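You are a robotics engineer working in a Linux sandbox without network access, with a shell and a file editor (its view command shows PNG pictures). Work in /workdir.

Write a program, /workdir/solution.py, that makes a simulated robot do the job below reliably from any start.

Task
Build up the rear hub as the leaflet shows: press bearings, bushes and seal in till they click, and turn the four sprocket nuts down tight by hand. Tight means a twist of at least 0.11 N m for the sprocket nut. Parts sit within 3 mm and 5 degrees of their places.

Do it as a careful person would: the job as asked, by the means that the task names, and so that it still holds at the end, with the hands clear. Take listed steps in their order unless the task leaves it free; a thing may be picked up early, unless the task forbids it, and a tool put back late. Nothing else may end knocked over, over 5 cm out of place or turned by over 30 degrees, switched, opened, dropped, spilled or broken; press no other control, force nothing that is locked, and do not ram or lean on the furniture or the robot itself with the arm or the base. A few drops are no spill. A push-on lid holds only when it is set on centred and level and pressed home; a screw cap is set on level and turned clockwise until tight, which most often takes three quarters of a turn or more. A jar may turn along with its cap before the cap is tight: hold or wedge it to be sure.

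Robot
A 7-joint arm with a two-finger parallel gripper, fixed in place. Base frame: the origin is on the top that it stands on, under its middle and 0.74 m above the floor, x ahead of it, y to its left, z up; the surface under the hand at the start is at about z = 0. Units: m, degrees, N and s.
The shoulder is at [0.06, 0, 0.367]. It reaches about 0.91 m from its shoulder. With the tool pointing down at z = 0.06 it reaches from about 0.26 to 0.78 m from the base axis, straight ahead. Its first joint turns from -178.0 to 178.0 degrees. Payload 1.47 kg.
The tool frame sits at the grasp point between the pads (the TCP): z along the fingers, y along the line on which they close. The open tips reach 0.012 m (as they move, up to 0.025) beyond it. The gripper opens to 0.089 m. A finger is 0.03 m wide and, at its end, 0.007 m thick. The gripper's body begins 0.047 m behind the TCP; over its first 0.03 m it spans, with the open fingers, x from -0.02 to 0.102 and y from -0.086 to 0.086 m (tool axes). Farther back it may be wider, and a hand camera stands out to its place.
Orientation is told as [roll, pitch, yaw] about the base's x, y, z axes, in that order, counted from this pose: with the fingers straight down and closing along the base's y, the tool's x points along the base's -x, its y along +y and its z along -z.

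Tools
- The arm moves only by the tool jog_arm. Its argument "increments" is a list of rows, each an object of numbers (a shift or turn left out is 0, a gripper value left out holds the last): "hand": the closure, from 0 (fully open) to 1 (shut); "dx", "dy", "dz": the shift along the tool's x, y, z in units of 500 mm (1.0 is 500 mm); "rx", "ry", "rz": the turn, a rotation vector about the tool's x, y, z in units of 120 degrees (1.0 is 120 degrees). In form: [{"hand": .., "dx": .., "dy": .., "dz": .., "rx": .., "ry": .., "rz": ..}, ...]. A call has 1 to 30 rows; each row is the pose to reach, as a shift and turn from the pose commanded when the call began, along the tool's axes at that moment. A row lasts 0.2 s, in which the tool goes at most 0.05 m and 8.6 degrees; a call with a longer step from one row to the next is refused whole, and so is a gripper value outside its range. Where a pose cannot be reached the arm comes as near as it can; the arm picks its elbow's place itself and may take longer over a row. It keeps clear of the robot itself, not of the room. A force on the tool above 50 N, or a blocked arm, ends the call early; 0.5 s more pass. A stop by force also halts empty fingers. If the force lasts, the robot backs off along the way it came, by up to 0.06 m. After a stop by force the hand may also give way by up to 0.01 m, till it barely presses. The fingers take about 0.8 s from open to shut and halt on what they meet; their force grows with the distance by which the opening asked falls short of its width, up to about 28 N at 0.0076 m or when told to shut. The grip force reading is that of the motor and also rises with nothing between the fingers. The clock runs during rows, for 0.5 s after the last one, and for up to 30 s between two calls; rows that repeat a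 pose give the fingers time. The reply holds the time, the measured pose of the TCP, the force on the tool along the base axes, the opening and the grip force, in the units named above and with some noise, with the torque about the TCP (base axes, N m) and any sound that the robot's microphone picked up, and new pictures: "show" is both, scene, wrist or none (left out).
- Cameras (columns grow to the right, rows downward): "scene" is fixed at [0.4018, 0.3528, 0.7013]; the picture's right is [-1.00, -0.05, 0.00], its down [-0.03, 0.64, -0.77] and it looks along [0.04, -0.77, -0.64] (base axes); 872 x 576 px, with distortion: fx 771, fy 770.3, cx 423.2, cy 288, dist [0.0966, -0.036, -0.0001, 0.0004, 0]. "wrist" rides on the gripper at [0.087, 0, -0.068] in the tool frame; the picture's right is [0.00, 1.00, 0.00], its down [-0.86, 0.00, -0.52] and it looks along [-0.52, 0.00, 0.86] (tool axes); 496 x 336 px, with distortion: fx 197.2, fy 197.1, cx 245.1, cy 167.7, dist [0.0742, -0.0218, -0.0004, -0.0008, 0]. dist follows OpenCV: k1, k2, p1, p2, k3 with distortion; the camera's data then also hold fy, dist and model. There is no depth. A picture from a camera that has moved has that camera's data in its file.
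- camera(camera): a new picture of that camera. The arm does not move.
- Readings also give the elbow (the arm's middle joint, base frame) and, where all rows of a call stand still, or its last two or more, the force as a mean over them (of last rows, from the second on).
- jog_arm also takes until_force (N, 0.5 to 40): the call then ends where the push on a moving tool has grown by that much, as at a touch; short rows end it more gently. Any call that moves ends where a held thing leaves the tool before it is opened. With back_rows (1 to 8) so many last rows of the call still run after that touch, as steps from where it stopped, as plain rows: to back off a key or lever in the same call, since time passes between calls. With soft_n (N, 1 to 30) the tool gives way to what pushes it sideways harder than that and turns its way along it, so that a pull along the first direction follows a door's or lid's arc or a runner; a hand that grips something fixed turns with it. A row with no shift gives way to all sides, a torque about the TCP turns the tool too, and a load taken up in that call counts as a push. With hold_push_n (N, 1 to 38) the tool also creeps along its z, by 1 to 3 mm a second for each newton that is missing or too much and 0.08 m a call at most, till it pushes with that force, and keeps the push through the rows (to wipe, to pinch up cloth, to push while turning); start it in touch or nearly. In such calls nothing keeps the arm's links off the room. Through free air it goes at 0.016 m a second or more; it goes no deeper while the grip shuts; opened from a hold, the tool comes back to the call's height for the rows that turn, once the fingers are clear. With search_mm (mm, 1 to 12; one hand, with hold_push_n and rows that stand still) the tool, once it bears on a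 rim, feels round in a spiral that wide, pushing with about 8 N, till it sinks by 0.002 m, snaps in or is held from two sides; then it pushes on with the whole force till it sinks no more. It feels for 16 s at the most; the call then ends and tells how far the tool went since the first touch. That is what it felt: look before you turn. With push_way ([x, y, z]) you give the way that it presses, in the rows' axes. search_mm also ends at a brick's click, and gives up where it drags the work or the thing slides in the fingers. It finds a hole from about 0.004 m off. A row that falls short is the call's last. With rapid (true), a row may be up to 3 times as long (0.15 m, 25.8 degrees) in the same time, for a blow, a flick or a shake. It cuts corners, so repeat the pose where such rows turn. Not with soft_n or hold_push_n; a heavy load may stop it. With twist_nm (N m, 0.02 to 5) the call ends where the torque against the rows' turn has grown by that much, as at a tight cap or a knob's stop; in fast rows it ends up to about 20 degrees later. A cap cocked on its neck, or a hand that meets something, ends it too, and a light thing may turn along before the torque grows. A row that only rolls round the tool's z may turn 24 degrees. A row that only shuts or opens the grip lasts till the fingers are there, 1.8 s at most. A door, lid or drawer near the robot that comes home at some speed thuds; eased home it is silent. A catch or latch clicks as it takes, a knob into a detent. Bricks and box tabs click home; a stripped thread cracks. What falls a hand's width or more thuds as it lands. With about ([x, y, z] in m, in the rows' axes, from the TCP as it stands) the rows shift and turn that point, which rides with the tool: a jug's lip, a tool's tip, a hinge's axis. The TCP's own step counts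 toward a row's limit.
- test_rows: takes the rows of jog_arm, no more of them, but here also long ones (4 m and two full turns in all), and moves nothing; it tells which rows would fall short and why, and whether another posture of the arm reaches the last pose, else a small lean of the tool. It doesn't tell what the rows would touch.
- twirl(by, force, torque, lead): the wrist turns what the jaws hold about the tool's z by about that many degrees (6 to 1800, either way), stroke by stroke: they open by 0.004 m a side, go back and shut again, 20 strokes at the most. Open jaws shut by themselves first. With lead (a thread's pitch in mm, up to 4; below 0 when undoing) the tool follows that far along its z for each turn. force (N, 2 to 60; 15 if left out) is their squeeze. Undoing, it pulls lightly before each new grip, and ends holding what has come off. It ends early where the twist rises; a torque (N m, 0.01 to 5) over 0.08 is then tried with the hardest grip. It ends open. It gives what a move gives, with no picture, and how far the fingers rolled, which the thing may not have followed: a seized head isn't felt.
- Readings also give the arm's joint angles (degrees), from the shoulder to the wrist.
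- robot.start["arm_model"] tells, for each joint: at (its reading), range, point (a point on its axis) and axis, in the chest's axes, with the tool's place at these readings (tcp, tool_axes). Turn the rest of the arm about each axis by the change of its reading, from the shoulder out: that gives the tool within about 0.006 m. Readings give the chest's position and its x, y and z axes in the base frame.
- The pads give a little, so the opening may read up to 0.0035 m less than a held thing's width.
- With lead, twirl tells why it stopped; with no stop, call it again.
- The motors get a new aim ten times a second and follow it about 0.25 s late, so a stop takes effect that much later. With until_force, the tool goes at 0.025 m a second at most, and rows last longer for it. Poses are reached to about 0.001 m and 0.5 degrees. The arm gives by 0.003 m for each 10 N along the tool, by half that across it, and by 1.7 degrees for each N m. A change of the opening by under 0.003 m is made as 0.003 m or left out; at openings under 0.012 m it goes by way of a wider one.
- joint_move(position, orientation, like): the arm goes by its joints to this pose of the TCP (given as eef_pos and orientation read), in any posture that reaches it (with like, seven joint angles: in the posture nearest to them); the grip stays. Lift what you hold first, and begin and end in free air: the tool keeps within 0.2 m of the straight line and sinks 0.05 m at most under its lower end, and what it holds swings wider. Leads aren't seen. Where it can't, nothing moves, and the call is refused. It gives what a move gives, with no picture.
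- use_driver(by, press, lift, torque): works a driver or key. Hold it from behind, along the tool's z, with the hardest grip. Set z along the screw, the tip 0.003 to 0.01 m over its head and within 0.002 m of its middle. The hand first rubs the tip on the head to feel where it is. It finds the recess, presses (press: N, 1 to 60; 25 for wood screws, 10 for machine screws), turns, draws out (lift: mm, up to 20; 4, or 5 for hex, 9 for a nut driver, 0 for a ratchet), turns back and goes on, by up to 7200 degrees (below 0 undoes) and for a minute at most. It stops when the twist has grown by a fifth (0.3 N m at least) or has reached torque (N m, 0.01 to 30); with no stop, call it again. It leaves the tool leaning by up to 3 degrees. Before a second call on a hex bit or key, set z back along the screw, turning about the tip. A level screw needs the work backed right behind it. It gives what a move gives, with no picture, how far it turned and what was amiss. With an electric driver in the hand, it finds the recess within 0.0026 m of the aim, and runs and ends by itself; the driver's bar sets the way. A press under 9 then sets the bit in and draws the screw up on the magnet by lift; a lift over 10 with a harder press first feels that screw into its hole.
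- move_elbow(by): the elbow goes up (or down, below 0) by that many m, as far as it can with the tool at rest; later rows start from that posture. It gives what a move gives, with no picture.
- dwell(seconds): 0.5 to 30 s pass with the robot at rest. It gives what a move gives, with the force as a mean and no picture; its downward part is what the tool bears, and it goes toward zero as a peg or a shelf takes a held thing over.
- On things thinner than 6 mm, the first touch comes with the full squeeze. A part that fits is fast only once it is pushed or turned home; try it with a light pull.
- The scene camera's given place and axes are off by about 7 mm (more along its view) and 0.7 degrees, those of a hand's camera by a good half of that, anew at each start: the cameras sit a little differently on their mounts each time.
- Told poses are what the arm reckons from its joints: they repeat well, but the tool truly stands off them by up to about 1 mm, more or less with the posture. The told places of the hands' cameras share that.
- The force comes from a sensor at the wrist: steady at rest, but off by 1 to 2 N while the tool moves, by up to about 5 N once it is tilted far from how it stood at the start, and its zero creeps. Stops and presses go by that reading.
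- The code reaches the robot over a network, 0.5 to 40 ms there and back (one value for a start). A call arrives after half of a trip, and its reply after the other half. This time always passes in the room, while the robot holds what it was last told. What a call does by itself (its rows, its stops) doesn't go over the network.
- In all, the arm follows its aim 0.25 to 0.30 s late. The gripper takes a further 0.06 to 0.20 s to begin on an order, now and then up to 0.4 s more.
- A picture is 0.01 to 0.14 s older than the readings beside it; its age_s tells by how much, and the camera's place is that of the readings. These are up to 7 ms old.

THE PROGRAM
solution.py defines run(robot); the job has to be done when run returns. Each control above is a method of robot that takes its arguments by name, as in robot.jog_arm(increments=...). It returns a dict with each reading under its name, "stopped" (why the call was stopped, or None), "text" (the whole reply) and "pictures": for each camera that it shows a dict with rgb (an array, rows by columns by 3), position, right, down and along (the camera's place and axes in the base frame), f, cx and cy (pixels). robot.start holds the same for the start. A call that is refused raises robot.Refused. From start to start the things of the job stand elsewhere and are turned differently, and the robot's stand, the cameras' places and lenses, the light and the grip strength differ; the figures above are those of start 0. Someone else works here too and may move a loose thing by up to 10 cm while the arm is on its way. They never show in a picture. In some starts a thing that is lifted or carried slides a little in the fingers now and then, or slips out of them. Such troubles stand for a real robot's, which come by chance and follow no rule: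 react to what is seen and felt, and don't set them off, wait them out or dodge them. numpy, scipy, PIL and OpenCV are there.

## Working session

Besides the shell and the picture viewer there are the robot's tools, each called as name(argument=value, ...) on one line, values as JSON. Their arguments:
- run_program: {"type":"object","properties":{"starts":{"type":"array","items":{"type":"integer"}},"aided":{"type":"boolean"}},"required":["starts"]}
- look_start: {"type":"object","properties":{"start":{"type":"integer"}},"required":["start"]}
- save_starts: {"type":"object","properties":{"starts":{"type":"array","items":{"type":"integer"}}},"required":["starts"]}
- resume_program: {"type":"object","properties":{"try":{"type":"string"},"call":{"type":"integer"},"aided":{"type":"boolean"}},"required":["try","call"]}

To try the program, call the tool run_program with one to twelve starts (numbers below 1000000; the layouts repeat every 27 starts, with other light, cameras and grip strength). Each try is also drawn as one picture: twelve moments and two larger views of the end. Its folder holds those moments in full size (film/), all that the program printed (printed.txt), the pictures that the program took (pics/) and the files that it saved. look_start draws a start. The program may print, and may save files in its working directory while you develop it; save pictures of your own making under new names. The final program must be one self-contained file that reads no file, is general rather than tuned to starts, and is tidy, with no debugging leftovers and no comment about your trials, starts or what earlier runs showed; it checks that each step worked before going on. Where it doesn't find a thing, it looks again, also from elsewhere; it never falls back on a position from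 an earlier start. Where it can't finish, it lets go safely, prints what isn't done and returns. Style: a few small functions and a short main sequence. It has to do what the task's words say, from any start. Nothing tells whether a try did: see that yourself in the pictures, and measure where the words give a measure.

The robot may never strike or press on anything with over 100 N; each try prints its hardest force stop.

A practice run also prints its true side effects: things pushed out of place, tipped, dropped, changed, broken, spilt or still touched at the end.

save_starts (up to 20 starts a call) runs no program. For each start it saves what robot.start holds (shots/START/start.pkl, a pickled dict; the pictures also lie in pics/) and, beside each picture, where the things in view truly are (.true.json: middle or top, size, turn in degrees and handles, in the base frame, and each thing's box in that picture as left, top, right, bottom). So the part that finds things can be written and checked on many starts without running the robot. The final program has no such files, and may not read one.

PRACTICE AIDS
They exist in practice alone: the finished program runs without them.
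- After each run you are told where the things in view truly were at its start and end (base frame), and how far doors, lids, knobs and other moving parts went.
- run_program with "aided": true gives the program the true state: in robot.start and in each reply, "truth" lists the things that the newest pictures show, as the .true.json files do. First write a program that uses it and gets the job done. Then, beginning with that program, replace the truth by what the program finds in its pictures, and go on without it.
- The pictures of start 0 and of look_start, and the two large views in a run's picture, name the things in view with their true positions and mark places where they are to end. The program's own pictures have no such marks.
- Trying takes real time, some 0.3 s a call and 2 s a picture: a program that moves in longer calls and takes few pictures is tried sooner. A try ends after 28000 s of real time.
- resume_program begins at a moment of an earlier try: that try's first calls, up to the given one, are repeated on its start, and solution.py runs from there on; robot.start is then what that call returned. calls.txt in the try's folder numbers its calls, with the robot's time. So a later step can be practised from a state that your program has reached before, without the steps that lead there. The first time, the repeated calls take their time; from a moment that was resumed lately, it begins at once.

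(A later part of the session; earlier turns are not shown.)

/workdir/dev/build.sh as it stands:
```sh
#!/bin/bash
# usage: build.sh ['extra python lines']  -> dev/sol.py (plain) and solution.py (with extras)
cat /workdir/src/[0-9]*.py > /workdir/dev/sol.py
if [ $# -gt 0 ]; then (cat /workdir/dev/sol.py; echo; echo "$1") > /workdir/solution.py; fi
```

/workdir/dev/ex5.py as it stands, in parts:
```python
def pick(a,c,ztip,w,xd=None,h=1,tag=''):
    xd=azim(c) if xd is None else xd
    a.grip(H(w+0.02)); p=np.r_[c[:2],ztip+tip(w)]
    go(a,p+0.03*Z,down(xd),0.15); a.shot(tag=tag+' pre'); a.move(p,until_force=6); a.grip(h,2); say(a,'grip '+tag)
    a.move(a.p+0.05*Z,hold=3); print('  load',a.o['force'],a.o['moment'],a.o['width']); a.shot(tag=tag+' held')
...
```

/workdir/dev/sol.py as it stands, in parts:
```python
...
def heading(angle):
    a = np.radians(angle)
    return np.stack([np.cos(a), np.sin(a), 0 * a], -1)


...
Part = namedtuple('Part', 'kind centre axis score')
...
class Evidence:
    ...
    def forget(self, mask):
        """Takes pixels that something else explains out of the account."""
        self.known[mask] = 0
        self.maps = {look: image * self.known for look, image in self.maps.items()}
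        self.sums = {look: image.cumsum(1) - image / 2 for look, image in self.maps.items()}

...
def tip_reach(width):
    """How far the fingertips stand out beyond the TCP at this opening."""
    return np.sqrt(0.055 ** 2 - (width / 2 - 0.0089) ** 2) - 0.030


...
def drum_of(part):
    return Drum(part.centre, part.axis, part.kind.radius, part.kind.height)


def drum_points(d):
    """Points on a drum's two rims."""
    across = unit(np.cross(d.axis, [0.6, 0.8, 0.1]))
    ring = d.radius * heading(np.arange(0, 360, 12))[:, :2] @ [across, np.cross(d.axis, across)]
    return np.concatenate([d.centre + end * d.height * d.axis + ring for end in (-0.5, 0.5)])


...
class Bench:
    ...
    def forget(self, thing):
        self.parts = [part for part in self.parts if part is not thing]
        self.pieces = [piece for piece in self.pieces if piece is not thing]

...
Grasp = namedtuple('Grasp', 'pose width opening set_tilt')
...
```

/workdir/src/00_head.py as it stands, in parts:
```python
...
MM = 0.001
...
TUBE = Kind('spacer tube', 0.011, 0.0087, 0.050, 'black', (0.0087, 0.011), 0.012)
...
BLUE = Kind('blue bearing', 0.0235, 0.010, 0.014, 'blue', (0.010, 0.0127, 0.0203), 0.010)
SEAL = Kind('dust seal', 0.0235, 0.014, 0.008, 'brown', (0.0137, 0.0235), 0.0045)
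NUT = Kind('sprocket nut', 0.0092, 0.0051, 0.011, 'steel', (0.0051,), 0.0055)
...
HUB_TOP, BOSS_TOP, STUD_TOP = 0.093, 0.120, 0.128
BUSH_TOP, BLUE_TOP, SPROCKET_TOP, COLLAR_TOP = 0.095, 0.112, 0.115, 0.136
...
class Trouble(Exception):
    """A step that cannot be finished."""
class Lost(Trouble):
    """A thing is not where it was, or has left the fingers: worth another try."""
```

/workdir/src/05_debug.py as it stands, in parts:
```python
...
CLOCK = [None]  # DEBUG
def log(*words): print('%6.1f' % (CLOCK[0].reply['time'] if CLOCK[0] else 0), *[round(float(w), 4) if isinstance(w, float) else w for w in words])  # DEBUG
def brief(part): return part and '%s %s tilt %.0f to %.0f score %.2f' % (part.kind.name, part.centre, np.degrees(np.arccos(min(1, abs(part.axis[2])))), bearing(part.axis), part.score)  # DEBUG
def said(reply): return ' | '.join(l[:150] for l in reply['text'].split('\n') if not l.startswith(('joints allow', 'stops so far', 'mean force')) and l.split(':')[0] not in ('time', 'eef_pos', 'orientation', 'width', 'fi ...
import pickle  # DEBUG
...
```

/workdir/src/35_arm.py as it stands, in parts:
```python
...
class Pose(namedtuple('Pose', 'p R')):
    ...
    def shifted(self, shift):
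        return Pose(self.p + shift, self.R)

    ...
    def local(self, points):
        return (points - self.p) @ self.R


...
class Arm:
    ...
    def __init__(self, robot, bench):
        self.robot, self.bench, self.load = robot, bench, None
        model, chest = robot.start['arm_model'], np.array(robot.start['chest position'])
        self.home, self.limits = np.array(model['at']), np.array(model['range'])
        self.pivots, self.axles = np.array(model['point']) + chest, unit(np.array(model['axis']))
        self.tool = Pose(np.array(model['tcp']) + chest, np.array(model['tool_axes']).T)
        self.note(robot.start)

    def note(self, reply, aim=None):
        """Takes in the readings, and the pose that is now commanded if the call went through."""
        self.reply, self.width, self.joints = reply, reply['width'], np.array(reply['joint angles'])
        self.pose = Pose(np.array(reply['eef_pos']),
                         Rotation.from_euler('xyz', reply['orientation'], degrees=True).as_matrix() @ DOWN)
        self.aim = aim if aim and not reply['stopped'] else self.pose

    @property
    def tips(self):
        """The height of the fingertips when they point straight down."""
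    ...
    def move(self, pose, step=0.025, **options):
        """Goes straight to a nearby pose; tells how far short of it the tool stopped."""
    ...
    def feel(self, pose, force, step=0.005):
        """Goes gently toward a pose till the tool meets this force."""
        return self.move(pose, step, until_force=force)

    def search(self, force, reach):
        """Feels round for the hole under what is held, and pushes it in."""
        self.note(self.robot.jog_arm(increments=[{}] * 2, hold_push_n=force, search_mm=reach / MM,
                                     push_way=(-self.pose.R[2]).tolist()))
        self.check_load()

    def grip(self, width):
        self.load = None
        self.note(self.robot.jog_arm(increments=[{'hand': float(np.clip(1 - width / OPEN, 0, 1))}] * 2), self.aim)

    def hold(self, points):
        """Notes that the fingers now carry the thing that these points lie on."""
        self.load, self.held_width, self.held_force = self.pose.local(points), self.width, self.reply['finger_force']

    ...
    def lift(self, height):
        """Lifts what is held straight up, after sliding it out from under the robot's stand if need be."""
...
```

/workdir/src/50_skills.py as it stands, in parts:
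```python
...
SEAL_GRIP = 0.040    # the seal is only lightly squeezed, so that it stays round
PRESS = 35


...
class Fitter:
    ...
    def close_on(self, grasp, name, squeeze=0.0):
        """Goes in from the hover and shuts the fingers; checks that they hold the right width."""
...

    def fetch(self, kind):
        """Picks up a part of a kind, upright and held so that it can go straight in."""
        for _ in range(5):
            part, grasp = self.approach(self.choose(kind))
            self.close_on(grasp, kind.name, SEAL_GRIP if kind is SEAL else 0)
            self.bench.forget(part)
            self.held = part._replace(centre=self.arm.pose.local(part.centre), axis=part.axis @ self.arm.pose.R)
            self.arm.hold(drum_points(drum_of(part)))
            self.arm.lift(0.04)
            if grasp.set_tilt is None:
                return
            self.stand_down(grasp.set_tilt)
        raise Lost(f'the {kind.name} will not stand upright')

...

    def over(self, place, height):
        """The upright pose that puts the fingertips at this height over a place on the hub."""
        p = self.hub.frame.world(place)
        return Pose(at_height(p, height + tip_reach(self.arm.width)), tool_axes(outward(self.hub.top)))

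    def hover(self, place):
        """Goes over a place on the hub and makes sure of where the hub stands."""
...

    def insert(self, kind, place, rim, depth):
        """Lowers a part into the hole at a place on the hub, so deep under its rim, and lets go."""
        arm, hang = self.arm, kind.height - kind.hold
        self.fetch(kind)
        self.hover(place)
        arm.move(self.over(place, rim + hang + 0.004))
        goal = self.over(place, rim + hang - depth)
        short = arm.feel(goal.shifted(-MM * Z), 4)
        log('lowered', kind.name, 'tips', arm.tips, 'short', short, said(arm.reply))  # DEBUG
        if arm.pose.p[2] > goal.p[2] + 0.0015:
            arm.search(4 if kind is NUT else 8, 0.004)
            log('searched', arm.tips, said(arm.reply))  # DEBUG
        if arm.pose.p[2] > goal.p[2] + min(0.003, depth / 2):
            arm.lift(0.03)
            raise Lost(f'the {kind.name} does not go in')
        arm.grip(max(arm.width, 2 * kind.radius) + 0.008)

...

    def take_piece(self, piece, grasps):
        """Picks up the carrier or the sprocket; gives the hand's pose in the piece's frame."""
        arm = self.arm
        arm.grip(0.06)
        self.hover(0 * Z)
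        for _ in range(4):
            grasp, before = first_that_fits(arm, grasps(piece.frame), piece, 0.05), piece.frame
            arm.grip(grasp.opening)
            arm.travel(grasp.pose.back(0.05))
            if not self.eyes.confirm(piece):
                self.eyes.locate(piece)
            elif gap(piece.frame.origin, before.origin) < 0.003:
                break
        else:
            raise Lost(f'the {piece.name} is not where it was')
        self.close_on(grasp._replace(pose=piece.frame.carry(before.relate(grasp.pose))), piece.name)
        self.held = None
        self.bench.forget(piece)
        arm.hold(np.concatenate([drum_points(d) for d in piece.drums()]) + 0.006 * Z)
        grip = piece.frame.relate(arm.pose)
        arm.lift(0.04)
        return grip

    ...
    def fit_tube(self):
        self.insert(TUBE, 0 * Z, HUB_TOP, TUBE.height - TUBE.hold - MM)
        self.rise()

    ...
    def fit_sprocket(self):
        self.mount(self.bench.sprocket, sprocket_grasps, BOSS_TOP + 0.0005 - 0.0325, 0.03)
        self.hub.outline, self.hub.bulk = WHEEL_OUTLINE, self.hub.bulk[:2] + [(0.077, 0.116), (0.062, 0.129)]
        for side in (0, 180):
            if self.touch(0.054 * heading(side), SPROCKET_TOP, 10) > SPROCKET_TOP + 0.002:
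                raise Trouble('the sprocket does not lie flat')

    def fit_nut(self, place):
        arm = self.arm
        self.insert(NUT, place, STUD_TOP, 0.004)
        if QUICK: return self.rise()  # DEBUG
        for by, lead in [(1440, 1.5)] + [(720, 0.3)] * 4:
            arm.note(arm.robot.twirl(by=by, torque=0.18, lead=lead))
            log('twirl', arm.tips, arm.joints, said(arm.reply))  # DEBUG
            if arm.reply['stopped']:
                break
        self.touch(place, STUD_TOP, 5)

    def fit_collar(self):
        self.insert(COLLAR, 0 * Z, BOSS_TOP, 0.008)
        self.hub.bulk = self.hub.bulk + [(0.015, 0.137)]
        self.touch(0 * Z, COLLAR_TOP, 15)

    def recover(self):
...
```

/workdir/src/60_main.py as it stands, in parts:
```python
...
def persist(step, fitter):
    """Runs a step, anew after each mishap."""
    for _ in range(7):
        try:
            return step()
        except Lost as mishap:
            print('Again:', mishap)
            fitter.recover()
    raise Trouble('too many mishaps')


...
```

run_program(starts=[7,10,19], aided=true)

```text
start 7: the program ran to its end; ended at 219 s after 133 calls; force stops 0; side effects: hub bearing is still touched; picture: runs/015_start7/film.png
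truly, at the start (base frame, m): rear hub middle [0.412, -0.351, 0.056], turned -53.0 degrees; dark spacer tube middle [0.083, -0.366, 0.043], turned 156.0 degrees; sprocket carrier middle [0.531, -0.487, 0.043], turned -45.0 degrees; short axle collar middle [0.126, -0.331, 0.03], turned 83.0 degrees; gold chain sprocket middle [0.206, -0.197, 0.035], turned -45.0 degrees; orange wheel bearing middle [0.375, -0.508, 0.024], turned -45.0 degrees; rubber drive bush middle [0.277, -0.53, 0.028], turned -4.0 degrees; rubber drive bush middle [0.341, -0.607, 0.028], turned -66.0 degrees; rubber drive bush middle [0.391, -0.62, 0.028], turned -45.0 degrees; rubber drive bush middle [0.411, -0.698, 0.028], turned 127.0 degrees; blue carrier bearing middle [0.429, -0.561, 0.025], turned -45.0 degrees; brown dust seal middle [0.484, -0.617, 0.022], turned -45.0 degrees; sprocket nut middle [0.049, -0.269, 0.024], turned -45.0 degrees; sprocket nut middle [0.089, -0.31, 0.024], turned -45.0 degrees; sprocket nut middle [0.1, -0.408, 0.006], turned -82.0 degrees; sprocket nut middle [0.19, -0.467, 0.024], turned 68.0 degrees
truly, at the end (base frame, m): rear hub middle [0.411, -0.351, 0.056], turned -53.0 degrees; dark spacer tube middle [0.083, -0.366, 0.043], turned 156.0 degrees; sprocket carrier middle [0.531, -0.487, 0.043], turned -45.0 degrees; short axle collar middle [0.126, -0.331, 0.03], turned 83.0 degrees; gold chain sprocket middle [0.206, -0.197, 0.035], turned -45.0 degrees; orange wheel bearing middle [0.411, -0.35, 0.126], turned -31.0 degrees; rubber drive bush middle [0.277, -0.53, 0.028], turned -4.0 degrees; rubber drive bush middle [0.341, -0.607, 0.028], turned -66.0 degrees; rubber drive bush middle [0.391, -0.62, 0.028], turned -45.0 degrees; rubber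 drive bush middle [0.411, -0.698, 0.028], turned 127.0 degrees; blue carrier bearing middle [0.428, -0.561, 0.025], turned -45.0 degrees; brown dust seal middle [0.484, -0.617, 0.022], turned -45.0 degrees; sprocket nut middle [0.049, -0.269, 0.024], turned -45.0 degrees; sprocket nut middle [0.089, -0.31, 0.024], turned -45.0 degrees; sprocket nut middle [0.1, -0.408, 0.006], turned -82.0 degrees; sprocket nut middle [0.19, -0.467, 0.024], turned 68.0 degrees
.1  0.4] 
 122.7     tilt 1 [true ar hub off [  0.2   0.2 -56. ] tilt 0 yaw -53.0]
 122.7 B (0, 1.2)
 126.8     touch at [0.2 0.1 1.2] F [ 0.5 -0.4 -0.5] 3: the force on the tool changed b
 129.1     slide at [0.2 3.1 1. ] F [ 0.2 -1.2 -0.3] : the force on the tool changed by
 130.2     level at [0.4 0.4 0.7] F [ 0.1 -0.1  0.5] 
 131.9     down at [0.1 0.7 3. ] F [ 0.  -0.1  0.3] 
 132.9     tilt 1 [true ar hub off [  1.2   0.2 -56. ] tilt 0 yaw -53.0]
 132.9 A (-1.2, 0)
 136.1     touch at [-1.2 -0.1  0.8] F [ 0.6 -0.4  0.6] 0: the force on the tool changed b
 141.2     search at [0.  0.  3.1] F [ 0.6  0.6 -0.7] : it sank and bears again, or is h
 142.1     tilt 3 [true ar hub off [  1.2   0.2 -56. ] tilt 0 yaw -53.0]
 163.2 B (-1.2, 0)
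 168.1     touch at [-1.1 -0.4  1.1] F [-0.4 -0.4 -0.2] 3: the force on the tool changed b
 170.5     slide at [-1.   2.5  0.6] F [ 0.4 -0.8 -0.3] : the force on the tool changed by
 171.6     level at [-1.5  1.2  0.7] F [ 0.1 -0.2  0.5] 
 173.4     down at [-0.5  0.3  2.4] F [ 0.5 -0.6 -1.2] 
 174.3     tilt 1 [true ar hub off [  1.2   0.1 -56. ] tilt 0 yaw -53.0]
 174.3 A (-1.2, -1.2)
 177.8     touch at [-1.3 -1.1  1.2] F [0.8 0.3 0.3] 1: the force on the tool changed b
 187.3     search at [-0.8 -0.1  2.9] F [ 0.6 -0.1 -0.4] : it sank and bears again, or is h
 188.2     tilt 0 [true ar hub off [  1.2   0.1 -56. ] tilt 0 yaw -53.0]
 188.2 B (-1.2, -1.2)
 192.0     touch at [-1.2 -1.4  1. ] F [-0.1 -0.4 -0.4] 3: the force on the tool changed b
 195.0     slide at [-0.9  2.6  1. ] F [ 0.3 -1.  -0.3] 2: the force on the tool changed b
 196.2     level at [-0.8  0.7  1.3] F [0.4 0.3 0.6] 
 198.2     down at [-0.5  0.1  3.1] F [-0.1 -0.2 -0.4] : the force on the tool changed by
 199.2     tilt 0 [true ar hub off [  1.2   0.1 -56. ] tilt 0 yaw -53.0]
 199.2 A (2.2, 0)
 203.0     touch at [1.2 0.1 1.7] F [-0.6 -0.   0.3] 3: the force on the tool changed b
 208.9     search at [-0.5  0.4  3.1] F [ 0.5 -0.8 -0.2] : it sank and bears again, or is h
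 209.8     tilt 1 [true ar hub off [  1.2   0.1 -56. ] tilt 0 yaw -53.0]
 209.8 B (2.2, 0)
 213.7     touch at [ 2.1 -0.2  1.1] F [-0.2 -0.6  0.2] 2: the force on the tool changed b
 214.9     slide at [2.1 0.3 1.2] F [-0.4  0.3 -0.1] : the force on the tool changed by
 216.0     level at [ 2.2 -1.8  0.4] F [ 0.3 -0.3  0.8] 
 217.8     down at [ 2.4 -2.2  0.5] F [ 0.2 -0.2 -0.3] : the force on the tool changed by
 218.7     tilt 1 [true ar hub off [  1.2   0.1 -56. ] tilt 0 yaw -53.0]

start 10: the program ran to its end; ended at 215 s after 120 calls; force stops 0; side effects: hub bearing is still touched; picture: runs/015_start10/film.png
truly, at the start (base frame, m): rear hub middle [0.407, -0.208, 0.056], turned 63.0 degrees; dark spacer tube middle [0.359, -0.359, 0.043], turned -122.0 degrees; sprocket carrier middle [0.564, -0.383, 0.043], turned -45.0 degrees; short axle collar middle [0.429, -0.518, 0.03], turned 54.0 degrees; gold chain sprocket middle [0.238, -0.094, 0.035], turned -45.0 degrees; orange wheel bearing middle [0.408, -0.405, 0.024], turned -45.0 degrees; rubber drive bush middle [0.338, -0.395, 0.028], turned -125.0 degrees; rubber drive bush middle [0.36, -0.545, 0.012], turned -44.0 degrees; rubber drive bush middle [0.402, -0.551, 0.028], turned -136.0 degrees; rubber drive bush middle [0.534, -0.599, 0.01], turned -145.0 degrees; blue carrier bearing middle [0.461, -0.458, 0.025], turned -45.0 degrees; brown dust seal middle [0.516, -0.513, 0.022], turned -45.0 degrees; sprocket nut middle [0.076, -0.21, 0.024], turned -76.0 degrees; sprocket nut middle [0.14, -0.205, 0.024], turned 145.0 degrees; sprocket nut middle [0.191, -0.251, 0.024], turned -160.0 degrees; sprocket nut middle [0.202, -0.397, 0.006], turned 178.0 degrees
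truly, at the end (base frame, m): rear hub middle [0.407, -0.208, 0.056], turned 63.0 degrees; dark spacer tube middle [0.359, -0.359, 0.043], turned -122.0 degrees; sprocket carrier middle [0.564, -0.383, 0.043], turned -45.0 degrees; short axle collar middle [0.429, -0.518, 0.03], turned 54.0 degrees; gold chain sprocket middle [0.238, -0.094, 0.035], turned -45.0 degrees; orange wheel bearing middle [0.406, -0.207, 0.126], turned -31.0 degrees; rubber drive bush middle [0.338, -0.395, 0.028], turned -125.0 degrees; rubber drive bush middle [0.36, -0.545, 0.012], turned -44.0 degrees; rubber drive bush middle [0.402, -0.551, 0.028], turned -136.0 degrees; rubber drive bush middle [0.534, -0.599, 0.01], turned -145.0 degrees; blue carrier bearing middle [0.461, -0.458, 0.025], turned -45.0 degrees; brown dust seal middle [0.516, -0.513, 0.022], turned -45.0 degrees; sprocket nut middle [0.076, -0.21, 0.024], turned -76.0 degrees; sprocket nut middle [0.14, -0.205, 0.024], turned 145.0 degrees; sprocket nut middle [0.191, -0.251, 0.024], turned -160.0 degrees; sprocket nut middle [0.202, -0.397, 0.006], turned 178.0 degrees
6.5348   0.0026  31.5293   0.0374] [-36.7   2.  -18.  146.6   1.1  31.4  -1.1] None
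 140.9 B (0, 1.2)
 145.1     touch at [0.1 1.1 1.3] F [-0.1  0.6 -0.1] 3: the force on the tool changed b
 146.2     slide at [0.2 1.7 1.2] F [-0.2  0.1 -0.6] : the force on the tool changed by
 147.4     level at [ 0.3 -1.5  0.6] F [-0.1  0.8  0. ] 
 148.7     down at [ 0.4 -1.3  0.8] F [-0.   1.3  0.2] : the force on the tool changed by
 149.7     tilt 0 [true ar hub off [  0.4   0.2 -56. ] tilt 0 yaw 63.0]
 149.7 A (-1.2, 0)
 153.5     touch at [-1.2 -0.1  1.5] F [ 0.3  0.4 -0.1] 3: the force on the tool changed b
 158.2     search at [0.8 0.6 3.2] F [-0.4 -0.3 -0.7] : it sank and bears again, or is h
 159.2     tilt 0 [true ar hub off [  0.4   0.2 -56. ] tilt 0 yaw 63.0]
 159.2 B (-1.2, 0)
 163.3     touch at [-1.3 -0.5  1.1] F [ 0.3  0.4 -0.4] 3: the force on the tool changed b
 165.4     slide at [-0.9  2.3  1. ] F [ 0.3 -0.2 -0.3] : the force on the tool changed by
 166.6     level at [-1.7  0.2  0.7] F [0.2 0.7 0.3] 
 168.3     down at [-0.7  0.1  2.2] F [ 0.9  0.5 -1.5] 
 169.3     tilt 0 [true ar hub off [  0.4   0.2 -56. ] tilt 0 yaw 63.0]
 169.3 A (-1.2, -1.2)
 173.1     touch at [-1.4 -0.4  1.2] F [ 0.1  0.8 -0.4] 2: the force on the tool changed b
 182.5     search at [-0.2  0.8  2.9] F [ 0.6 -0.6 -1.2] : it sank and bears again, or is h
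 183.5     tilt 1 [true ar hub off [  0.4   0.2 -56. ] tilt 0 yaw 63.0]
 183.5 B (-1.2, -1.2)
 187.3     touch at [-1.1 -1.3  1.5] F [-1.1  0.7 -0.8] 3: the force on the tool changed b
 189.9     slide at [-1.   2.2  1.3] F [-0.8  0.  -0.3] 0: the force on the tool changed b
 191.1     level at [-1.8  0.2 -0.1] F [-0.3  0.4  0. ] 
 192.8     down at [-0.9  0.1  2. ] F [ 0.7  0.3 -0.5] 
 193.8     tilt 1 [true ar hub off [  0.4   0.2 -56. ] tilt 0 yaw 63.0]
 193.8 A (2.2, 0)
 197.1     touch at [1.8 0.2 0.8] F [-0.7  0.4  0.1] 0: the force on the tool changed b
 205.2     search at [ 0.2 -0.2  3. ] F [ 0.4 -0.1 -0.6] : it sank and bears again, or is h
 206.2     tilt 0 [true ar hub off [  0.4   0.2 -56. ] tilt 0 yaw 63.0]
 206.2 B (2.2, 0)
 210.0     touch at [1.9 0.1 0.9] F [-0.9  0.5 -0.8] 3: the force on the tool changed b
 211.4     slide at [1.9 1.4 1.2] F [-0.7  0.3 -0.3] : the force on the tool changed by
 212.6     level at [ 2.2 -0.8 -0.3] F [-0.6  0.4  0.3] 
 213.7     down at [ 2.3 -0.9  0.5] F [-0.4  0.5 -0.7] : the force on the tool changed by
 214.6     tilt 0 [true ar hub off [  0.4   0.2 -56. ] tilt 0 yaw 63.0]

start 19: the program ran to its end; ended at 192 s after 103 calls; force stops 0; side effects: hub bearing is still touched; picture: runs/015_start19/film.png
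truly, at the start (base frame, m): rear hub middle [0.464, -0.243, 0.056], turned -45.0 degrees; dark spacer tube middle [0.297, -0.301, 0.043], turned 130.0 degrees; sprocket carrier middle [0.637, -0.381, 0.043], turned -45.0 degrees; short axle collar middle [0.158, -0.273, 0.014], turned -45.0 degrees; gold chain sprocket middle [0.312, -0.091, 0.035], turned -45.0 degrees; orange wheel bearing middle [0.482, -0.402, 0.024], turned -45.0 degrees; rubber drive bush middle [0.43, -0.382, 0.028], turned -24.0 degrees; rubber drive bush middle [0.438, -0.503, 0.028], turned 81.0 degrees; rubber drive bush middle [0.497, -0.514, 0.028], turned -45.0 degrees; rubber drive bush middle [0.597, -0.59, 0.01], turned -176.0 degrees; blue carrier bearing middle [0.535, -0.455, 0.025], turned -45.0 degrees; brown dust seal middle [0.59, -0.511, 0.022], turned -45.0 degrees; sprocket nut middle [0.209, -0.156, 0.024], turned 109.0 degrees; sprocket nut middle [0.195, -0.204, 0.024], turned -45.0 degrees; sprocket nut middle [0.233, -0.267, 0.024], turned -25.0 degrees; sprocket nut middle [0.245, -0.315, 0.024], turned 24.0 degrees
truly, at the end (base frame, m): rear hub middle [0.464, -0.243, 0.056], turned -45.0 degrees; dark spacer tube middle [0.297, -0.301, 0.043], turned 130.0 degrees; sprocket carrier middle [0.637, -0.381, 0.043], turned -45.0 degrees; short axle collar middle [0.158, -0.273, 0.014], turned -45.0 degrees; gold chain sprocket middle [0.312, -0.091, 0.035], turned -45.0 degrees; orange wheel bearing middle [0.463, -0.243, 0.127], turned -31.0 degrees; rubber drive bush middle [0.43, -0.382, 0.028], turned -24.0 degrees; rubber drive bush middle [0.438, -0.503, 0.028], turned 81.0 degrees; rubber drive bush middle [0.497, -0.514, 0.028], turned -45.0 degrees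; rubber drive bush middle [0.597, -0.59, 0.01], turned -176.0 degrees; blue carrier bearing middle [0.535, -0.455, 0.025], turned -45.0 degrees; brown dust seal middle [0.59, -0.511, 0.022], turned -45.0 degrees; sprocket nut middle [0.209, -0.156, 0.024], turned 109.0 degrees; sprocket nut middle [0.195, -0.204, 0.024], turned -45.0 degrees; sprocket nut middle [0.233, -0.267, 0.024], turned -25.0 degrees; sprocket nut middle [0.245, -0.315, 0.024], turned 24.0 degrees
.5 -0.8] 
 114.3     tilt 2 [true ar hub off [  0.1   0.1 -56. ] tilt 0 yaw -45.0]
 114.3 B (0, 1.2)
 118.3     touch at [0.1 0.8 1. ] F [-0.9 -0.1  0.6] 3: the force on the tool changed b
 119.4     slide at [0.1 0.8 1. ] F [-0.2  0.3  0.3] : the force on the tool changed by
 120.6     level at [-0.3 -0.7  0.6] F [-0.6  0.1  0.7] 
 122.3     down at [ 0.7 -1.2  2.5] F [-0.3  0.7 -0.5] 
 123.3     tilt 2 [true ar hub off [  0.1   0.1 -56. ] tilt 0 yaw -45.0]
 123.3 A (-1.2, 0)
 127.2     touch at [-0.3  0.5  1.3] F [ 0.3 -0.1  0. ] 3: the force on the tool changed b
 137.7     search at [0.1 0.8 2.6] F [ 0.3 -0.2 -0.1] : it sank and bears again, or is h
 138.6     tilt 2 [true ar hub off [  0.1   0.1 -56. ] tilt 0 yaw -45.0]
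 138.6 B (-1.2, 0)
 142.6     touch at [-1.1 -0.4  0.6] F [-0.8  0.   0.4] 3: the force on the tool changed b
 144.8     slide at [-0.8  2.8  0.2] F [0.2 0.1 0.5] : the force on the tool changed by
 146.0     level at [-0.8  0.1  0.9] F [0.4 0.2 0.1] 
 147.7     down at [-0.5 -0.2  1.5] F [1.1 0.3 0. ] : the force on the tool changed by
 148.7     tilt 1 [true ar hub off [  0.1   0.1 -56. ] tilt 0 yaw -45.0]
 148.7 A (-1.2, -1.2)
 152.0     touch at [-2.2 -1.3  0.3] F [-0.2 -0.3 -0.2] 0: the force on the tool changed b
 160.2     search at [1.  0.1 2.9] F [ 0.5 -0.4 -0.2] : it sank and bears again, or is h
 161.1     tilt 1 [true ar hub off [  0.1   0.1 -56. ] tilt 0 yaw -45.0]
 161.1 B (-1.2, -1.2)
 165.4     touch at [-1.4 -1.4  1. ] F [-1.  -0.1  0.1] 3: the force on the tool changed b
 168.0     slide at [-0.6  2.5  0.9] F [-0.6 -0.6  0.3] 0: the force on the tool changed b
 169.1     level at [-1.4 -0.1  0.4] F [-0.2 -0.3  1.1] 
 170.9     down at [-0.5 -0.1  2. ] F [ 0.8  0.2 -0.5] 
 171.9     tilt 1 [true ar hub off [  0.1   0.1 -56. ] tilt 0 yaw -45.0]
 171.9 A (2.2, 0)
 175.4     touch at [1.8 0.2 1.5] F [-1.1 -0.1  0.5] 1: the force on the tool changed b
 182.2     search at [-0.   0.4  2.8] F [ 0.8  0.2 -0.4] : it sank and bears again, or is h
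 183.2     tilt 1 [true ar hub off [  0.1   0.1 -56. ] tilt 0 yaw -45.0]
 183.2 B (2.2, 0)
 187.0     touch at [ 2.1 -0.7  0.9] F [-0.3 -0.2  0.6] 2: the force on the tool changed b
 188.6     slide at [1.6 1.3 0.9] F [-0.8 -0.7  0.4] : the force on the tool changed by
 189.8     level at [ 2.3 -1.   0.4] F [-0.1  0.1  0.8] 
 191.1     down at [ 1.9 -1.1  0.8] F [-0.7  0.1  0.3] : the force on the tool changed by
 192.1     tilt 1 [true ar hub off [  0.1   0.1 -56. ] tilt 0 yaw -45.0]
```

```bash
cd /workdir
python3 - <<'E'
p='/workdir/src/05_debug.py'; s=open(p).read()
s=s.replace("for w in words])  # DEBUG","for w in words], file=open('log.txt', 'a'))  # DEBUG")
s=s.replace("def said(reply): return ' | '.join(l[:150] for l","def said(reply): return ' | '.join(l.replace('stopped in row', 'stop').replace('the force on the tool changed by as much as was asked', 'force').replace('the tool went since the first touch', 'went').split('; the commanded')[0][:200] for l")
s=s.replace("not in ('time',","not in ('moment', 'time',")
open(p,'w').write(s)
p='/workdir/src/00_head.py'; s=open(p).read()
s=s.replace("(0.0137, 0.0235), 0.0045)","(0.0137, 0.0235), 0.005)")
open(p,'w').write(s)
p='/workdir/src/35_arm.py'; s=open(p).read()
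s=s.replace("""        self.aim = aim if aim and not reply['stopped'] else self.pose
""","""        self.aim = aim if aim and not reply['stopped'] else self.pose
        self.clicks += 'snap' in str(reply.get('heard'))
        if reply.get('heard'): log('HEARD', reply['heard'])  # DEBUG
""")
s=s.replace("self.robot, self.bench, self.load = robot, bench, None","self.robot, self.bench, self.load, self.clicks = robot, bench, None, 0")
open(p,'w').write(s)

p='/workdir/src/50_skills.py'; s=open(p).read()
a=s.index("    def insert(self"); b=s.index("    def take_piece")
s=s[:a]+'''    def insert(self, kind, place, rim, depth=None):
        """Feels a part into the hole at a place on the hub, so deep or till the fingers bear, and lets go."""
        arm, hang = self.arm, kind.height - kind.hold
        self.fetch(kind)
        self.hover(place)
        arm.feel(self.over(place, rim + hang + 0.003), 4)
        arm.feel(self.over(place, rim + hang - 0.003), 2, SLOW)
        log('lowered', kind.name, 'bottom', (arm.tips - hang - rim) * 1e3, said(arm.reply))  # DEBUG
        arm.search(3, 0.004)
        sunk = rim + hang - arm.tips
        log('searched', 'sunk', sunk * 1e3, (arm.pose.p - self.over(place, rim).p)[:2] * 1e3, said(arm.reply))  # DEBUG
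        if sunk < (depth or hang) - 0.002:
            arm.lift(0.03)
            raise Lost(f'the {kind.name} does not go in')
        arm.grip(max(arm.width, 2 * kind.radius) + 0.008)

    def take_out(self, kind, place, rim):
        """Lifts a part that has jammed in its hole."""
        grasp = Grasp(self.over(place, rim + 0.002, 2 * kind.radius), 2 * kind.radius, 2 * kind.radius + 0.014, 0)
        self.arm.grip(grasp.opening)
        self.pick(Part(kind, grasp.pose.p - (tip_reach(grasp.width) + 0.002) * Z, Z, 1), grasp)
        raise Lost(f'the {kind.name} went in askew')

    def rise(self):
        """Takes the empty fingers straight up, clear of the hub."""
        self.arm.move(self.arm.aim.shifted(max(self.hub.bulk[-1][1] + 0.009 - self.arm.tips, 0) * Z))

    def touch(self, place, height, width=0.0):
        """Sets the fingertips lightly on a place of the hub; tells how far over this height they bear."""
        arm = self.arm
        self.rise()
        arm.grip(width)
        arm.move(self.over(place, arm.tips))
        arm.feel(self.over(place, height - 0.004), 3, 2 * SLOW)
        log('touch', 'off', (arm.tips - height) * 1e3, said(arm.reply))  # DEBUG
        return arm.tips - height

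    def press(self, force):
        self.arm.feel(self.arm.pose.shifted(-0.02 * Z), force, 0.002)
        log('press', force, self.arm.tips, said(self.arm.reply))  # DEBUG

    def press_in(self, kind, place, rim, top):
        """Sets a part into its hole and presses it till it clicks; its top is then at this height."""
        self.insert(kind, place, rim)
        clicks = self.arm.clicks
        if self.touch(place, top, 0.02 if kind is SEAL else 0) > 0.005:
            self.rise()
            self.take_out(kind, place, rim)
        for force in (34, 38, 40):
            self.press(force)
            if self.arm.clicks > clicks:
                return self.rise()
        raise Trouble(f'the {kind.name} does not click')

'''+s[b:]
s=s.replace('''    def fetch(self, kind):''','''    def pick(self, part, grasp):
        self.close_on(grasp, part.kind.name, SEAL_GRIP if part.kind is SEAL else 0)
        self.bench.forget(part)
        self.held = part._replace(centre=self.arm.pose.local(part.centre), axis=part.axis @ self.arm.pose.R)
        self.arm.hold(drum_points(drum_of(part)))
        self.arm.lift(0.04)

    def fetch(self, kind):''')
s=s.replace('''            self.close_on(grasp, kind.name, SEAL_GRIP if kind is SEAL else 0)
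            self.bench.forget(part)
            self.held = part._replace(centre=self.arm.pose.local(part.centre), axis=part.axis @ self.arm.pose.R)
            self.arm.hold(drum_points(drum_of(part)))
            self.arm.lift(0.04)
''','''            self.pick(part, grasp)
''')
s=s.replace('''    def over(self, place, height):''','''    def over(self, place, height, width=None):''')
s=s.replace("height + tip_reach(self.arm.width)), tool_axes","height + tip_reach(width or self.arm.width)), tool_axes")
s=s.replace("PRESS = 35\n","SLOW = 0.0005       # a row so short that a touch tilts nothing in the fingers\n")
s=s.replace("self.insert(TUBE, 0 * Z, HUB_TOP, TUBE.height - TUBE.hold - MM)","self.insert(TUBE, 0 * Z, HUB_TOP)")
s=s.replace("""            if self.touch(0.054 * heading(side), SPROCKET_TOP, 10) > SPROCKET_TOP + 0.002:
                raise Trouble('the sprocket does not lie flat')
""","""            if self.touch(0.054 * heading(side), SPROCKET_TOP) > 0.002:
                raise Trouble('the sprocket does not lie flat')
        self.rise()
""")
s=s.replace("        self.touch(place, STUD_TOP, 5)\n","        self.touch(place, STUD_TOP)\n        self.rise()\n")
s=s.replace("        self.touch(0 * Z, COLLAR_TOP, 15)\n","        self.touch(0 * Z, COLLAR_TOP)\n        self.press(10)\n        self.rise()\n")
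open(p,'w').write(s)
p='/workdir/src/60_main.py'; s=open(p).read()
s=s.replace("            print('Again:', mishap)\n","            print('Again:', mishap)\n            log('AGAIN', mishap)  # DEBUG\n")
open(p,'w').write(s)
E
dev/build.sh 'QUICK=True'
```

```text
(no output)
```

run_program(starts=[9,7,0,1,4,12], aided=true)

```text
start 9: the program ran to its end; ended at 411 s after 237 calls; force stops 0; side effects: none; picture: runs/016_start9/film.png
truly, at the start (base frame, m): rear hub middle [0.404, -0.281, 0.056], turned 39.0 degrees; dark spacer tube middle [0.431, -0.454, 0.043], turned -148.0 degrees; sprocket carrier middle [0.566, -0.452, 0.043], turned -45.0 degrees; short axle collar middle [0.294, -0.448, 0.03], turned -45.0 degrees; gold chain sprocket middle [0.241, -0.162, 0.035], turned -45.0 degrees; orange wheel bearing middle [0.354, -0.44, 0.024], turned 41.0 degrees; rubber drive bush middle [0.318, -0.491, 0.028], turned -15.0 degrees; rubber drive bush middle [0.391, -0.52, 0.028], turned -92.0 degrees; rubber drive bush middle [0.405, -0.617, 0.028], turned -129.0 degrees; rubber drive bush middle [0.438, -0.638, 0.028], turned -49.0 degrees; blue carrier bearing middle [0.464, -0.526, 0.025], turned -45.0 degrees; brown dust seal middle [0.519, -0.581, 0.022], turned -45.0 degrees; sprocket nut middle [0.084, -0.234, 0.024], turned -45.0 degrees; sprocket nut middle [0.125, -0.303, 0.024], turned 109.0 degrees; sprocket nut middle [0.121, -0.356, 0.006], turned 140.0 degrees; sprocket nut middle [0.19, -0.374, 0.024], turned 1.0 degrees
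truly, at the end (base frame, m): rear hub middle [0.404, -0.281, 0.056], turned 39.0 degrees; dark spacer tube middle [0.403, -0.281, 0.055], turned -141.0 degrees; sprocket carrier middle [0.404, -0.281, 0.104], turned -51.0 degrees; short axle collar middle [0.294, -0.448, 0.03], turned -45.0 degrees; gold chain sprocket middle [0.241, -0.162, 0.035], turned -45.0 degrees; orange wheel bearing middle [0.404, -0.281, 0.087], turned 59.0 degrees; blue carrier bearing middle [0.404, -0.281, 0.105], turned -33.0 degrees; brown dust seal middle [0.404, -0.281, 0.116], turned -35.0 degrees; sprocket nut middle [0.084, -0.234, 0.024], turned -45.0 degrees; sprocket nut middle [0.125, -0.303, 0.024], turned 109.0 degrees; sprocket nut middle [0.121, -0.356, 0.006], turned 140.0 degrees; sprocket nut middle [0.19, -0.374, 0.024], turned 1.0 degrees; hub parts board middle [0.358, -0.349, 0.016], turned -45.0 degrees; hub leaflet middle [0.585, -0.133, 0.133], turned -48.0 degrees
Again: there is no clear way for the arm
Again: there is no clear way for the arm
Again: there is no clear way for the arm
Again: there is no clear way for the arm
Again: there is no clear way for the arm
Again: there is no clear way for the arm
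Again: there is no clear way for the arm
Stopped: too many mishaps. Not done: sprocket, sprocket nut, sprocket nut, sprocket nut, sprocket nut, axle collar

start 7: the program ran to its end; ended at 440 s after 243 calls; force stops 0; side effects: none; picture: runs/016_start7/film.png
truly, at the start (base frame, m): rear hub middle [0.412, -0.351, 0.056], turned -53.0 degrees; dark spacer tube middle [0.083, -0.366, 0.043], turned 156.0 degrees; sprocket carrier middle [0.531, -0.487, 0.043], turned -45.0 degrees; short axle collar middle [0.126, -0.331, 0.03], turned 83.0 degrees; gold chain sprocket middle [0.206, -0.197, 0.035], turned -45.0 degrees; orange wheel bearing middle [0.375, -0.508, 0.024], turned -45.0 degrees; rubber drive bush middle [0.277, -0.53, 0.028], turned -4.0 degrees; rubber drive bush middle [0.341, -0.607, 0.028], turned -66.0 degrees; rubber drive bush middle [0.391, -0.62, 0.028], turned -45.0 degrees; rubber drive bush middle [0.411, -0.698, 0.028], turned 127.0 degrees; blue carrier bearing middle [0.429, -0.561, 0.025], turned -45.0 degrees; brown dust seal middle [0.484, -0.617, 0.022], turned -45.0 degrees; sprocket nut middle [0.049, -0.269, 0.024], turned -45.0 degrees; sprocket nut middle [0.089, -0.31, 0.024], turned -45.0 degrees; sprocket nut middle [0.1, -0.408, 0.006], turned -82.0 degrees; sprocket nut middle [0.19, -0.467, 0.024], turned 68.0 degrees
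truly, at the end (base frame, m): rear hub middle [0.408, -0.346, 0.056], turned -51.0 degrees; dark spacer tube middle [0.409, -0.346, 0.055], turned -161.0 degrees; sprocket carrier middle [0.408, -0.345, 0.104], turned -51.0 degrees; short axle collar middle [0.126, -0.331, 0.03], turned 83.0 degrees; gold chain sprocket middle [0.206, -0.197, 0.035], turned -45.0 degrees; orange wheel bearing middle [0.408, -0.346, 0.087], turned -29.0 degrees; blue carrier bearing middle [0.408, -0.345, 0.105], turned -31.0 degrees; brown dust seal middle [0.408, -0.345, 0.116], turned -28.0 degrees; sprocket nut middle [0.049, -0.269, 0.024], turned -45.0 degrees; sprocket nut middle [0.089, -0.31, 0.024], turned -45.0 degrees; sprocket nut middle [0.1, -0.408, 0.006], turned -82.0 degrees; sprocket nut middle [0.19, -0.467, 0.024], turned 68.0 degrees; hub parts board middle [0.323, -0.385, 0.016], turned -45.0 degrees; hub leaflet middle [0.573, -0.197, 0.133], turned -48.0 degrees
Again: there is no clear way for the arm
Again: there is no clear way for the arm
Again: there is no clear way for the arm
Again: there is no clear way for the arm
Again: there is no clear way for the arm
Again: there is no clear way for the arm
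Again: there is no clear way for the arm
Stopped: too many mishaps. Not done: sprocket, sprocket nut, sprocket nut, sprocket nut, sprocket nut, axle collar

start 0: the program ran to its end; ended at 323 s after 173 calls; force stops 0; side effects: none; picture: runs/016_start0/film.png
truly, at the start (base frame, m): rear hub middle [0.275, -0.494, 0.056], turned -112.0 degrees; dark spacer tube middle [0.454, -0.332, 0.043], turned 173.0 degrees; sprocket carrier middle [0.132, -0.341, 0.043], turned 137.0 degrees; short axle collar middle [0.577, -0.412, 0.012], turned 92.0 degrees; gold chain sprocket middle [0.468, -0.618, 0.035], turned 137.0 degrees; orange wheel bearing middle [0.287, -0.314, 0.024], turned 137.0 degrees; rubber drive bush middle [0.36, -0.327, 0.028], turned -84.0 degrees; rubber drive bush middle [0.311, -0.244, 0.028], turned 137.0 degrees; rubber drive bush middle [0.364, -0.157, 0.012], turned 127.0 degrees; rubber drive bush middle [0.251, -0.133, 0.028], turned 62.0 degrees; blue carrier bearing middle [0.232, -0.263, 0.025], turned 137.0 degrees; brown dust seal middle [0.14, -0.169, 0.015], turned 94.0 degrees; sprocket nut middle [0.623, -0.54, 0.024], turned 137.0 degrees; sprocket nut middle [0.595, -0.474, 0.024], turned -40.0 degrees; sprocket nut middle [0.539, -0.463, 0.024], turned 137.0 degrees; sprocket nut middle [0.502, -0.447, 0.024], turned 94.0 degrees
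truly, at the end (base frame, m): rear hub middle [0.274, -0.494, 0.056], turned -112.0 degrees; sprocket carrier middle [0.132, -0.341, 0.043], turned 137.0 degrees; short axle collar middle [0.577, -0.412, 0.012], turned 92.0 degrees; gold chain sprocket middle [0.469, -0.618, 0.035], turned 137.0 degrees; orange wheel bearing middle [0.274, -0.494, 0.087], turned 127.0 degrees; rubber drive bush middle [0.314, -0.477, 0.085], turned -99.0 degrees; rubber drive bush middle [0.257, -0.455, 0.085], turned 113.0 degrees; rubber drive bush middle [0.292, -0.534, 0.085], turned -67.0 degrees; rubber drive bush middle [0.235, -0.512, 0.085], turned 34.0 degrees; blue carrier bearing middle [0.232, -0.263, 0.025], turned 137.0 degrees; brown dust seal middle [0.14, -0.169, 0.015], turned 94.0 degrees; sprocket nut middle [0.623, -0.54, 0.024], turned 137.0 degrees; sprocket nut middle [0.595, -0.474, 0.024], turned -40.0 degrees; sprocket nut middle [0.539, -0.463, 0.024], turned 137.0 degrees; sprocket nut middle [0.502, -0.447, 0.024], turned 94.0 degrees; hub parts board middle [0.345, -0.436, 0.016], turned 137.0 degrees
Stopped: the drive bush does not click. Not done: drive bush, carrier, blue bearing, dust seal, sprocket, sprocket nut, sprocket nut, sprocket nut, sprocket nut, axle collar

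start 1: the program ran to its end; ended at 492 s after 290 calls; force stops 0; side effects: none; picture: runs/016_start1/film.png
truly, at the start (base frame, m): rear hub middle [0.39, -0.307, 0.056], turned -45.0 degrees; dark spacer tube middle [0.351, -0.581, 0.025], turned 83.0 degrees; sprocket carrier middle [0.564, -0.444, 0.043], turned -45.0 degrees; short axle collar middle [0.219, -0.459, 0.014], turned 136.0 degrees; gold chain sprocket middle [0.237, -0.156, 0.035], turned -45.0 degrees; orange wheel bearing middle [0.409, -0.466, 0.024], turned -45.0 degrees; rubber drive bush middle [0.34, -0.462, 0.028], turned -6.0 degrees; rubber drive bush middle [0.395, -0.543, 0.028], turned -130.0 degrees; rubber drive bush middle [0.425, -0.578, 0.028], turned -45.0 degrees; rubber drive bush middle [0.508, -0.702, 0.01], turned -169.0 degrees; blue carrier bearing middle [0.462, -0.519, 0.025], turned -45.0 degrees; brown dust seal middle [0.591, -0.567, 0.018], turned 120.0 degrees; sprocket nut middle [0.129, -0.224, 0.024], turned 165.0 degrees; sprocket nut middle [0.121, -0.269, 0.024], turned -45.0 degrees; sprocket nut middle [0.133, -0.335, 0.024], turned 162.0 degrees; sprocket nut middle [0.233, -0.379, 0.024], turned 25.0 degrees
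truly, at the end (base frame, m): rear hub middle [0.39, -0.307, 0.056], turned -45.0 degrees; dark spacer tube middle [0.389, -0.307, 0.055], turned 102.0 degrees; sprocket carrier middle [0.39, -0.307, 0.104], turned -45.0 degrees; short axle collar middle [0.219, -0.459, 0.014], turned 136.0 degrees; gold chain sprocket middle [0.237, -0.156, 0.035], turned -45.0 degrees; orange wheel bearing middle [0.39, -0.307, 0.087], turned -36.0 degrees; blue carrier bearing middle [0.39, -0.307, 0.105], turned -41.0 degrees; brown dust seal middle [0.39, -0.307, 0.116], turned 167.0 degrees; sprocket nut middle [0.129, -0.224, 0.024], turned 165.0 degrees; sprocket nut middle [0.121, -0.27, 0.024], turned -45.0 degrees; sprocket nut middle [0.133, -0.335, 0.024], turned 162.0 degrees; sprocket nut middle [0.233, -0.379, 0.024], turned 25.0 degrees; hub parts board middle [0.355, -0.343, 0.016], turned -45.0 degrees; hub leaflet middle [0.562, -0.13, 0.133], turned -38.0 degrees
Again: the part slipped out of the fingers
Again: the part slipped out of the fingers
Again: there is no clear way for the arm
Again: there is no clear way for the arm
Again: there is no clear way for the arm
Again: there is no clear way for the arm
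Again: there is no clear way for the arm
Again: there is no clear way for the arm
Again: there is no clear way for the arm
Stopped: too many mishaps. Not done: sprocket, sprocket nut, sprocket nut, sprocket nut, sprocket nut, axle collar

start 4: the program ran to its end; ended at 486 s after 241 calls; force stops 0; side effects: hub sprocket is still touched; picture: runs/016_start4/film.png
truly, at the start (base frame, m): rear hub middle [0.358, -0.279, 0.056], turned -45.0 degrees; dark spacer tube middle [0.286, -0.553, 0.011], turned -46.0 degrees; sprocket carrier middle [0.531, -0.416, 0.043], turned -45.0 degrees; short axle collar middle [0.111, -0.368, 0.014], turned 131.0 degrees; gold chain sprocket middle [0.206, -0.127, 0.035], turned -45.0 degrees; orange wheel bearing middle [0.313, -0.415, 0.024], turned 111.0 degrees; rubber drive bush middle [0.3, -0.478, 0.028], turned 38.0 degrees; rubber drive bush middle [0.349, -0.507, 0.028], turned -45.0 degrees; rubber drive bush middle [0.382, -0.573, 0.028], turned 59.0 degrees; rubber drive bush middle [0.451, -0.658, 0.01], turned 180.0 degrees; blue carrier bearing middle [0.429, -0.491, 0.025], turned -45.0 degrees; brown dust seal middle [0.501, -0.563, 0.022], turned 23.0 degrees; sprocket nut middle [0.049, -0.199, 0.024], turned -45.0 degrees; sprocket nut middle [0.057, -0.269, 0.024], turned 173.0 degrees; sprocket nut middle [0.129, -0.279, 0.024], turned -45.0 degrees; sprocket nut middle [0.175, -0.301, 0.024], turned 12.0 degrees
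truly, at the end (base frame, m): rear hub middle [0.381, -0.305, 0.056], turned -57.0 degrees; sprocket carrier middle [0.381, -0.305, 0.104], turned -58.0 degrees; short axle collar middle [0.111, -0.368, 0.014], turned 131.0 degrees; gold chain sprocket middle [0.358, -0.277, 0.177], turned -135.0 degrees; brown dust seal middle [0.381, -0.305, 0.116], turned 21.0 degrees; sprocket nut middle [0.049, -0.199, 0.024], turned -45.0 degrees; sprocket nut middle [0.057, -0.269, 0.024], turned 173.0 degrees; sprocket nut middle [0.13, -0.279, 0.024], turned -45.0 degrees; sprocket nut middle [0.175, -0.301, 0.024], turned 12.0 degrees; hub parts board middle [0.323, -0.314, 0.016], turned -45.0 degrees; hub leaflet middle [0.506, -0.044, 0.133], turned -39.0 degrees
Stopped: the sprocket does not go on. Not done: sprocket, sprocket nut, sprocket nut, sprocket nut, sprocket nut, axle collar

start 12: the program ran to its end; ended at 181 s after 97 calls; force stops 0; side effects: none; picture: runs/016_start12/film.png
truly, at the start (base frame, m): rear hub middle [0.522, 0.04, 0.056], turned -96.0 degrees; dark spacer tube middle [0.617, -0.112, 0.043], turned 38.0 degrees; sprocket carrier middle [0.764, 0.034, 0.043], turned 1.0 degrees; short axle collar middle [0.554, -0.223, 0.014], turned 5.0 degrees; gold chain sprocket middle [0.33, -0.001, 0.035], turned 1.0 degrees; orange wheel bearing middle [0.672, -0.093, 0.024], turned 1.0 degrees; rubber drive bush middle [0.605, -0.249, 0.01], turned 147.0 degrees; rubber drive bush middle [0.71, -0.217, 0.01], turned -64.0 degrees; rubber drive bush middle [0.731, -0.163, 0.028], turned -120.0 degrees; rubber drive bush middle [0.843, -0.238, 0.01], turned -51.0 degrees; blue carrier bearing middle [0.747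, -0.091, 0.025], turned 1.0 degrees; brown dust seal middle [0.865, -0.077, 0.022], turned -50.0 degrees; sprocket nut middle [0.274, -0.164, 0.024], turned 1.0 degrees; sprocket nut middle [0.343, -0.221, 0.006], turned -97.0 degrees; sprocket nut middle [0.411, -0.191, 0.024], turned -121.0 degrees; sprocket nut middle [0.504, -0.213, 0.009], turned -178.0 degrees
truly, at the end (base frame, m): rear hub middle [0.523, 0.032, 0.056], turned -98.0 degrees; sprocket carrier middle [0.764, 0.034, 0.043], turned 1.0 degrees; short axle collar middle [0.554, -0.223, 0.014], turned 5.0 degrees; gold chain sprocket middle [0.33, -0.001, 0.035], turned 1.0 degrees; orange wheel bearing middle [0.523, 0.031, 0.088], turned 12.0 degrees; rubber drive bush middle [0.605, -0.249, 0.01], turned 147.0 degrees; rubber drive bush middle [0.71, -0.217, 0.01], turned -64.0 degrees; rubber drive bush middle [0.731, -0.163, 0.028], turned -120.0 degrees; rubber drive bush middle [0.843, -0.238, 0.01], turned -51.0 degrees; blue carrier bearing middle [0.747, -0.091, 0.025], turned 1.0 degrees; brown dust seal middle [0.865, -0.077, 0.022], turned -50.0 degrees; sprocket nut middle [0.274, -0.164, 0.024], turned 1.0 degrees; sprocket nut middle [0.343, -0.221, 0.006], turned -97.0 degrees; sprocket nut middle [0.411, -0.191, 0.024], turned -121.0 degrees; sprocket nut middle [0.504, -0.213, 0.009], turned -178.0 degrees; yellow duster middle [1.093, 0.158, 0.022], its own corners [[1.07, 0.218, 0.005], [1.135, 0.264, 0.017], [1.035, 0.109, 0.043], [1.003, 0.154, 0.001]], 20% lying open
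Again: the fingers missed the orange bearing
Stopped: no orange bearing is in sight. Not done: orange bearing, drive bush, drive bush, drive bush, drive bush, carrier, blue bearing, dust seal, sprocket, sprocket nut, sprocket nut, sprocket nut, sprocket nut, axle collar
```

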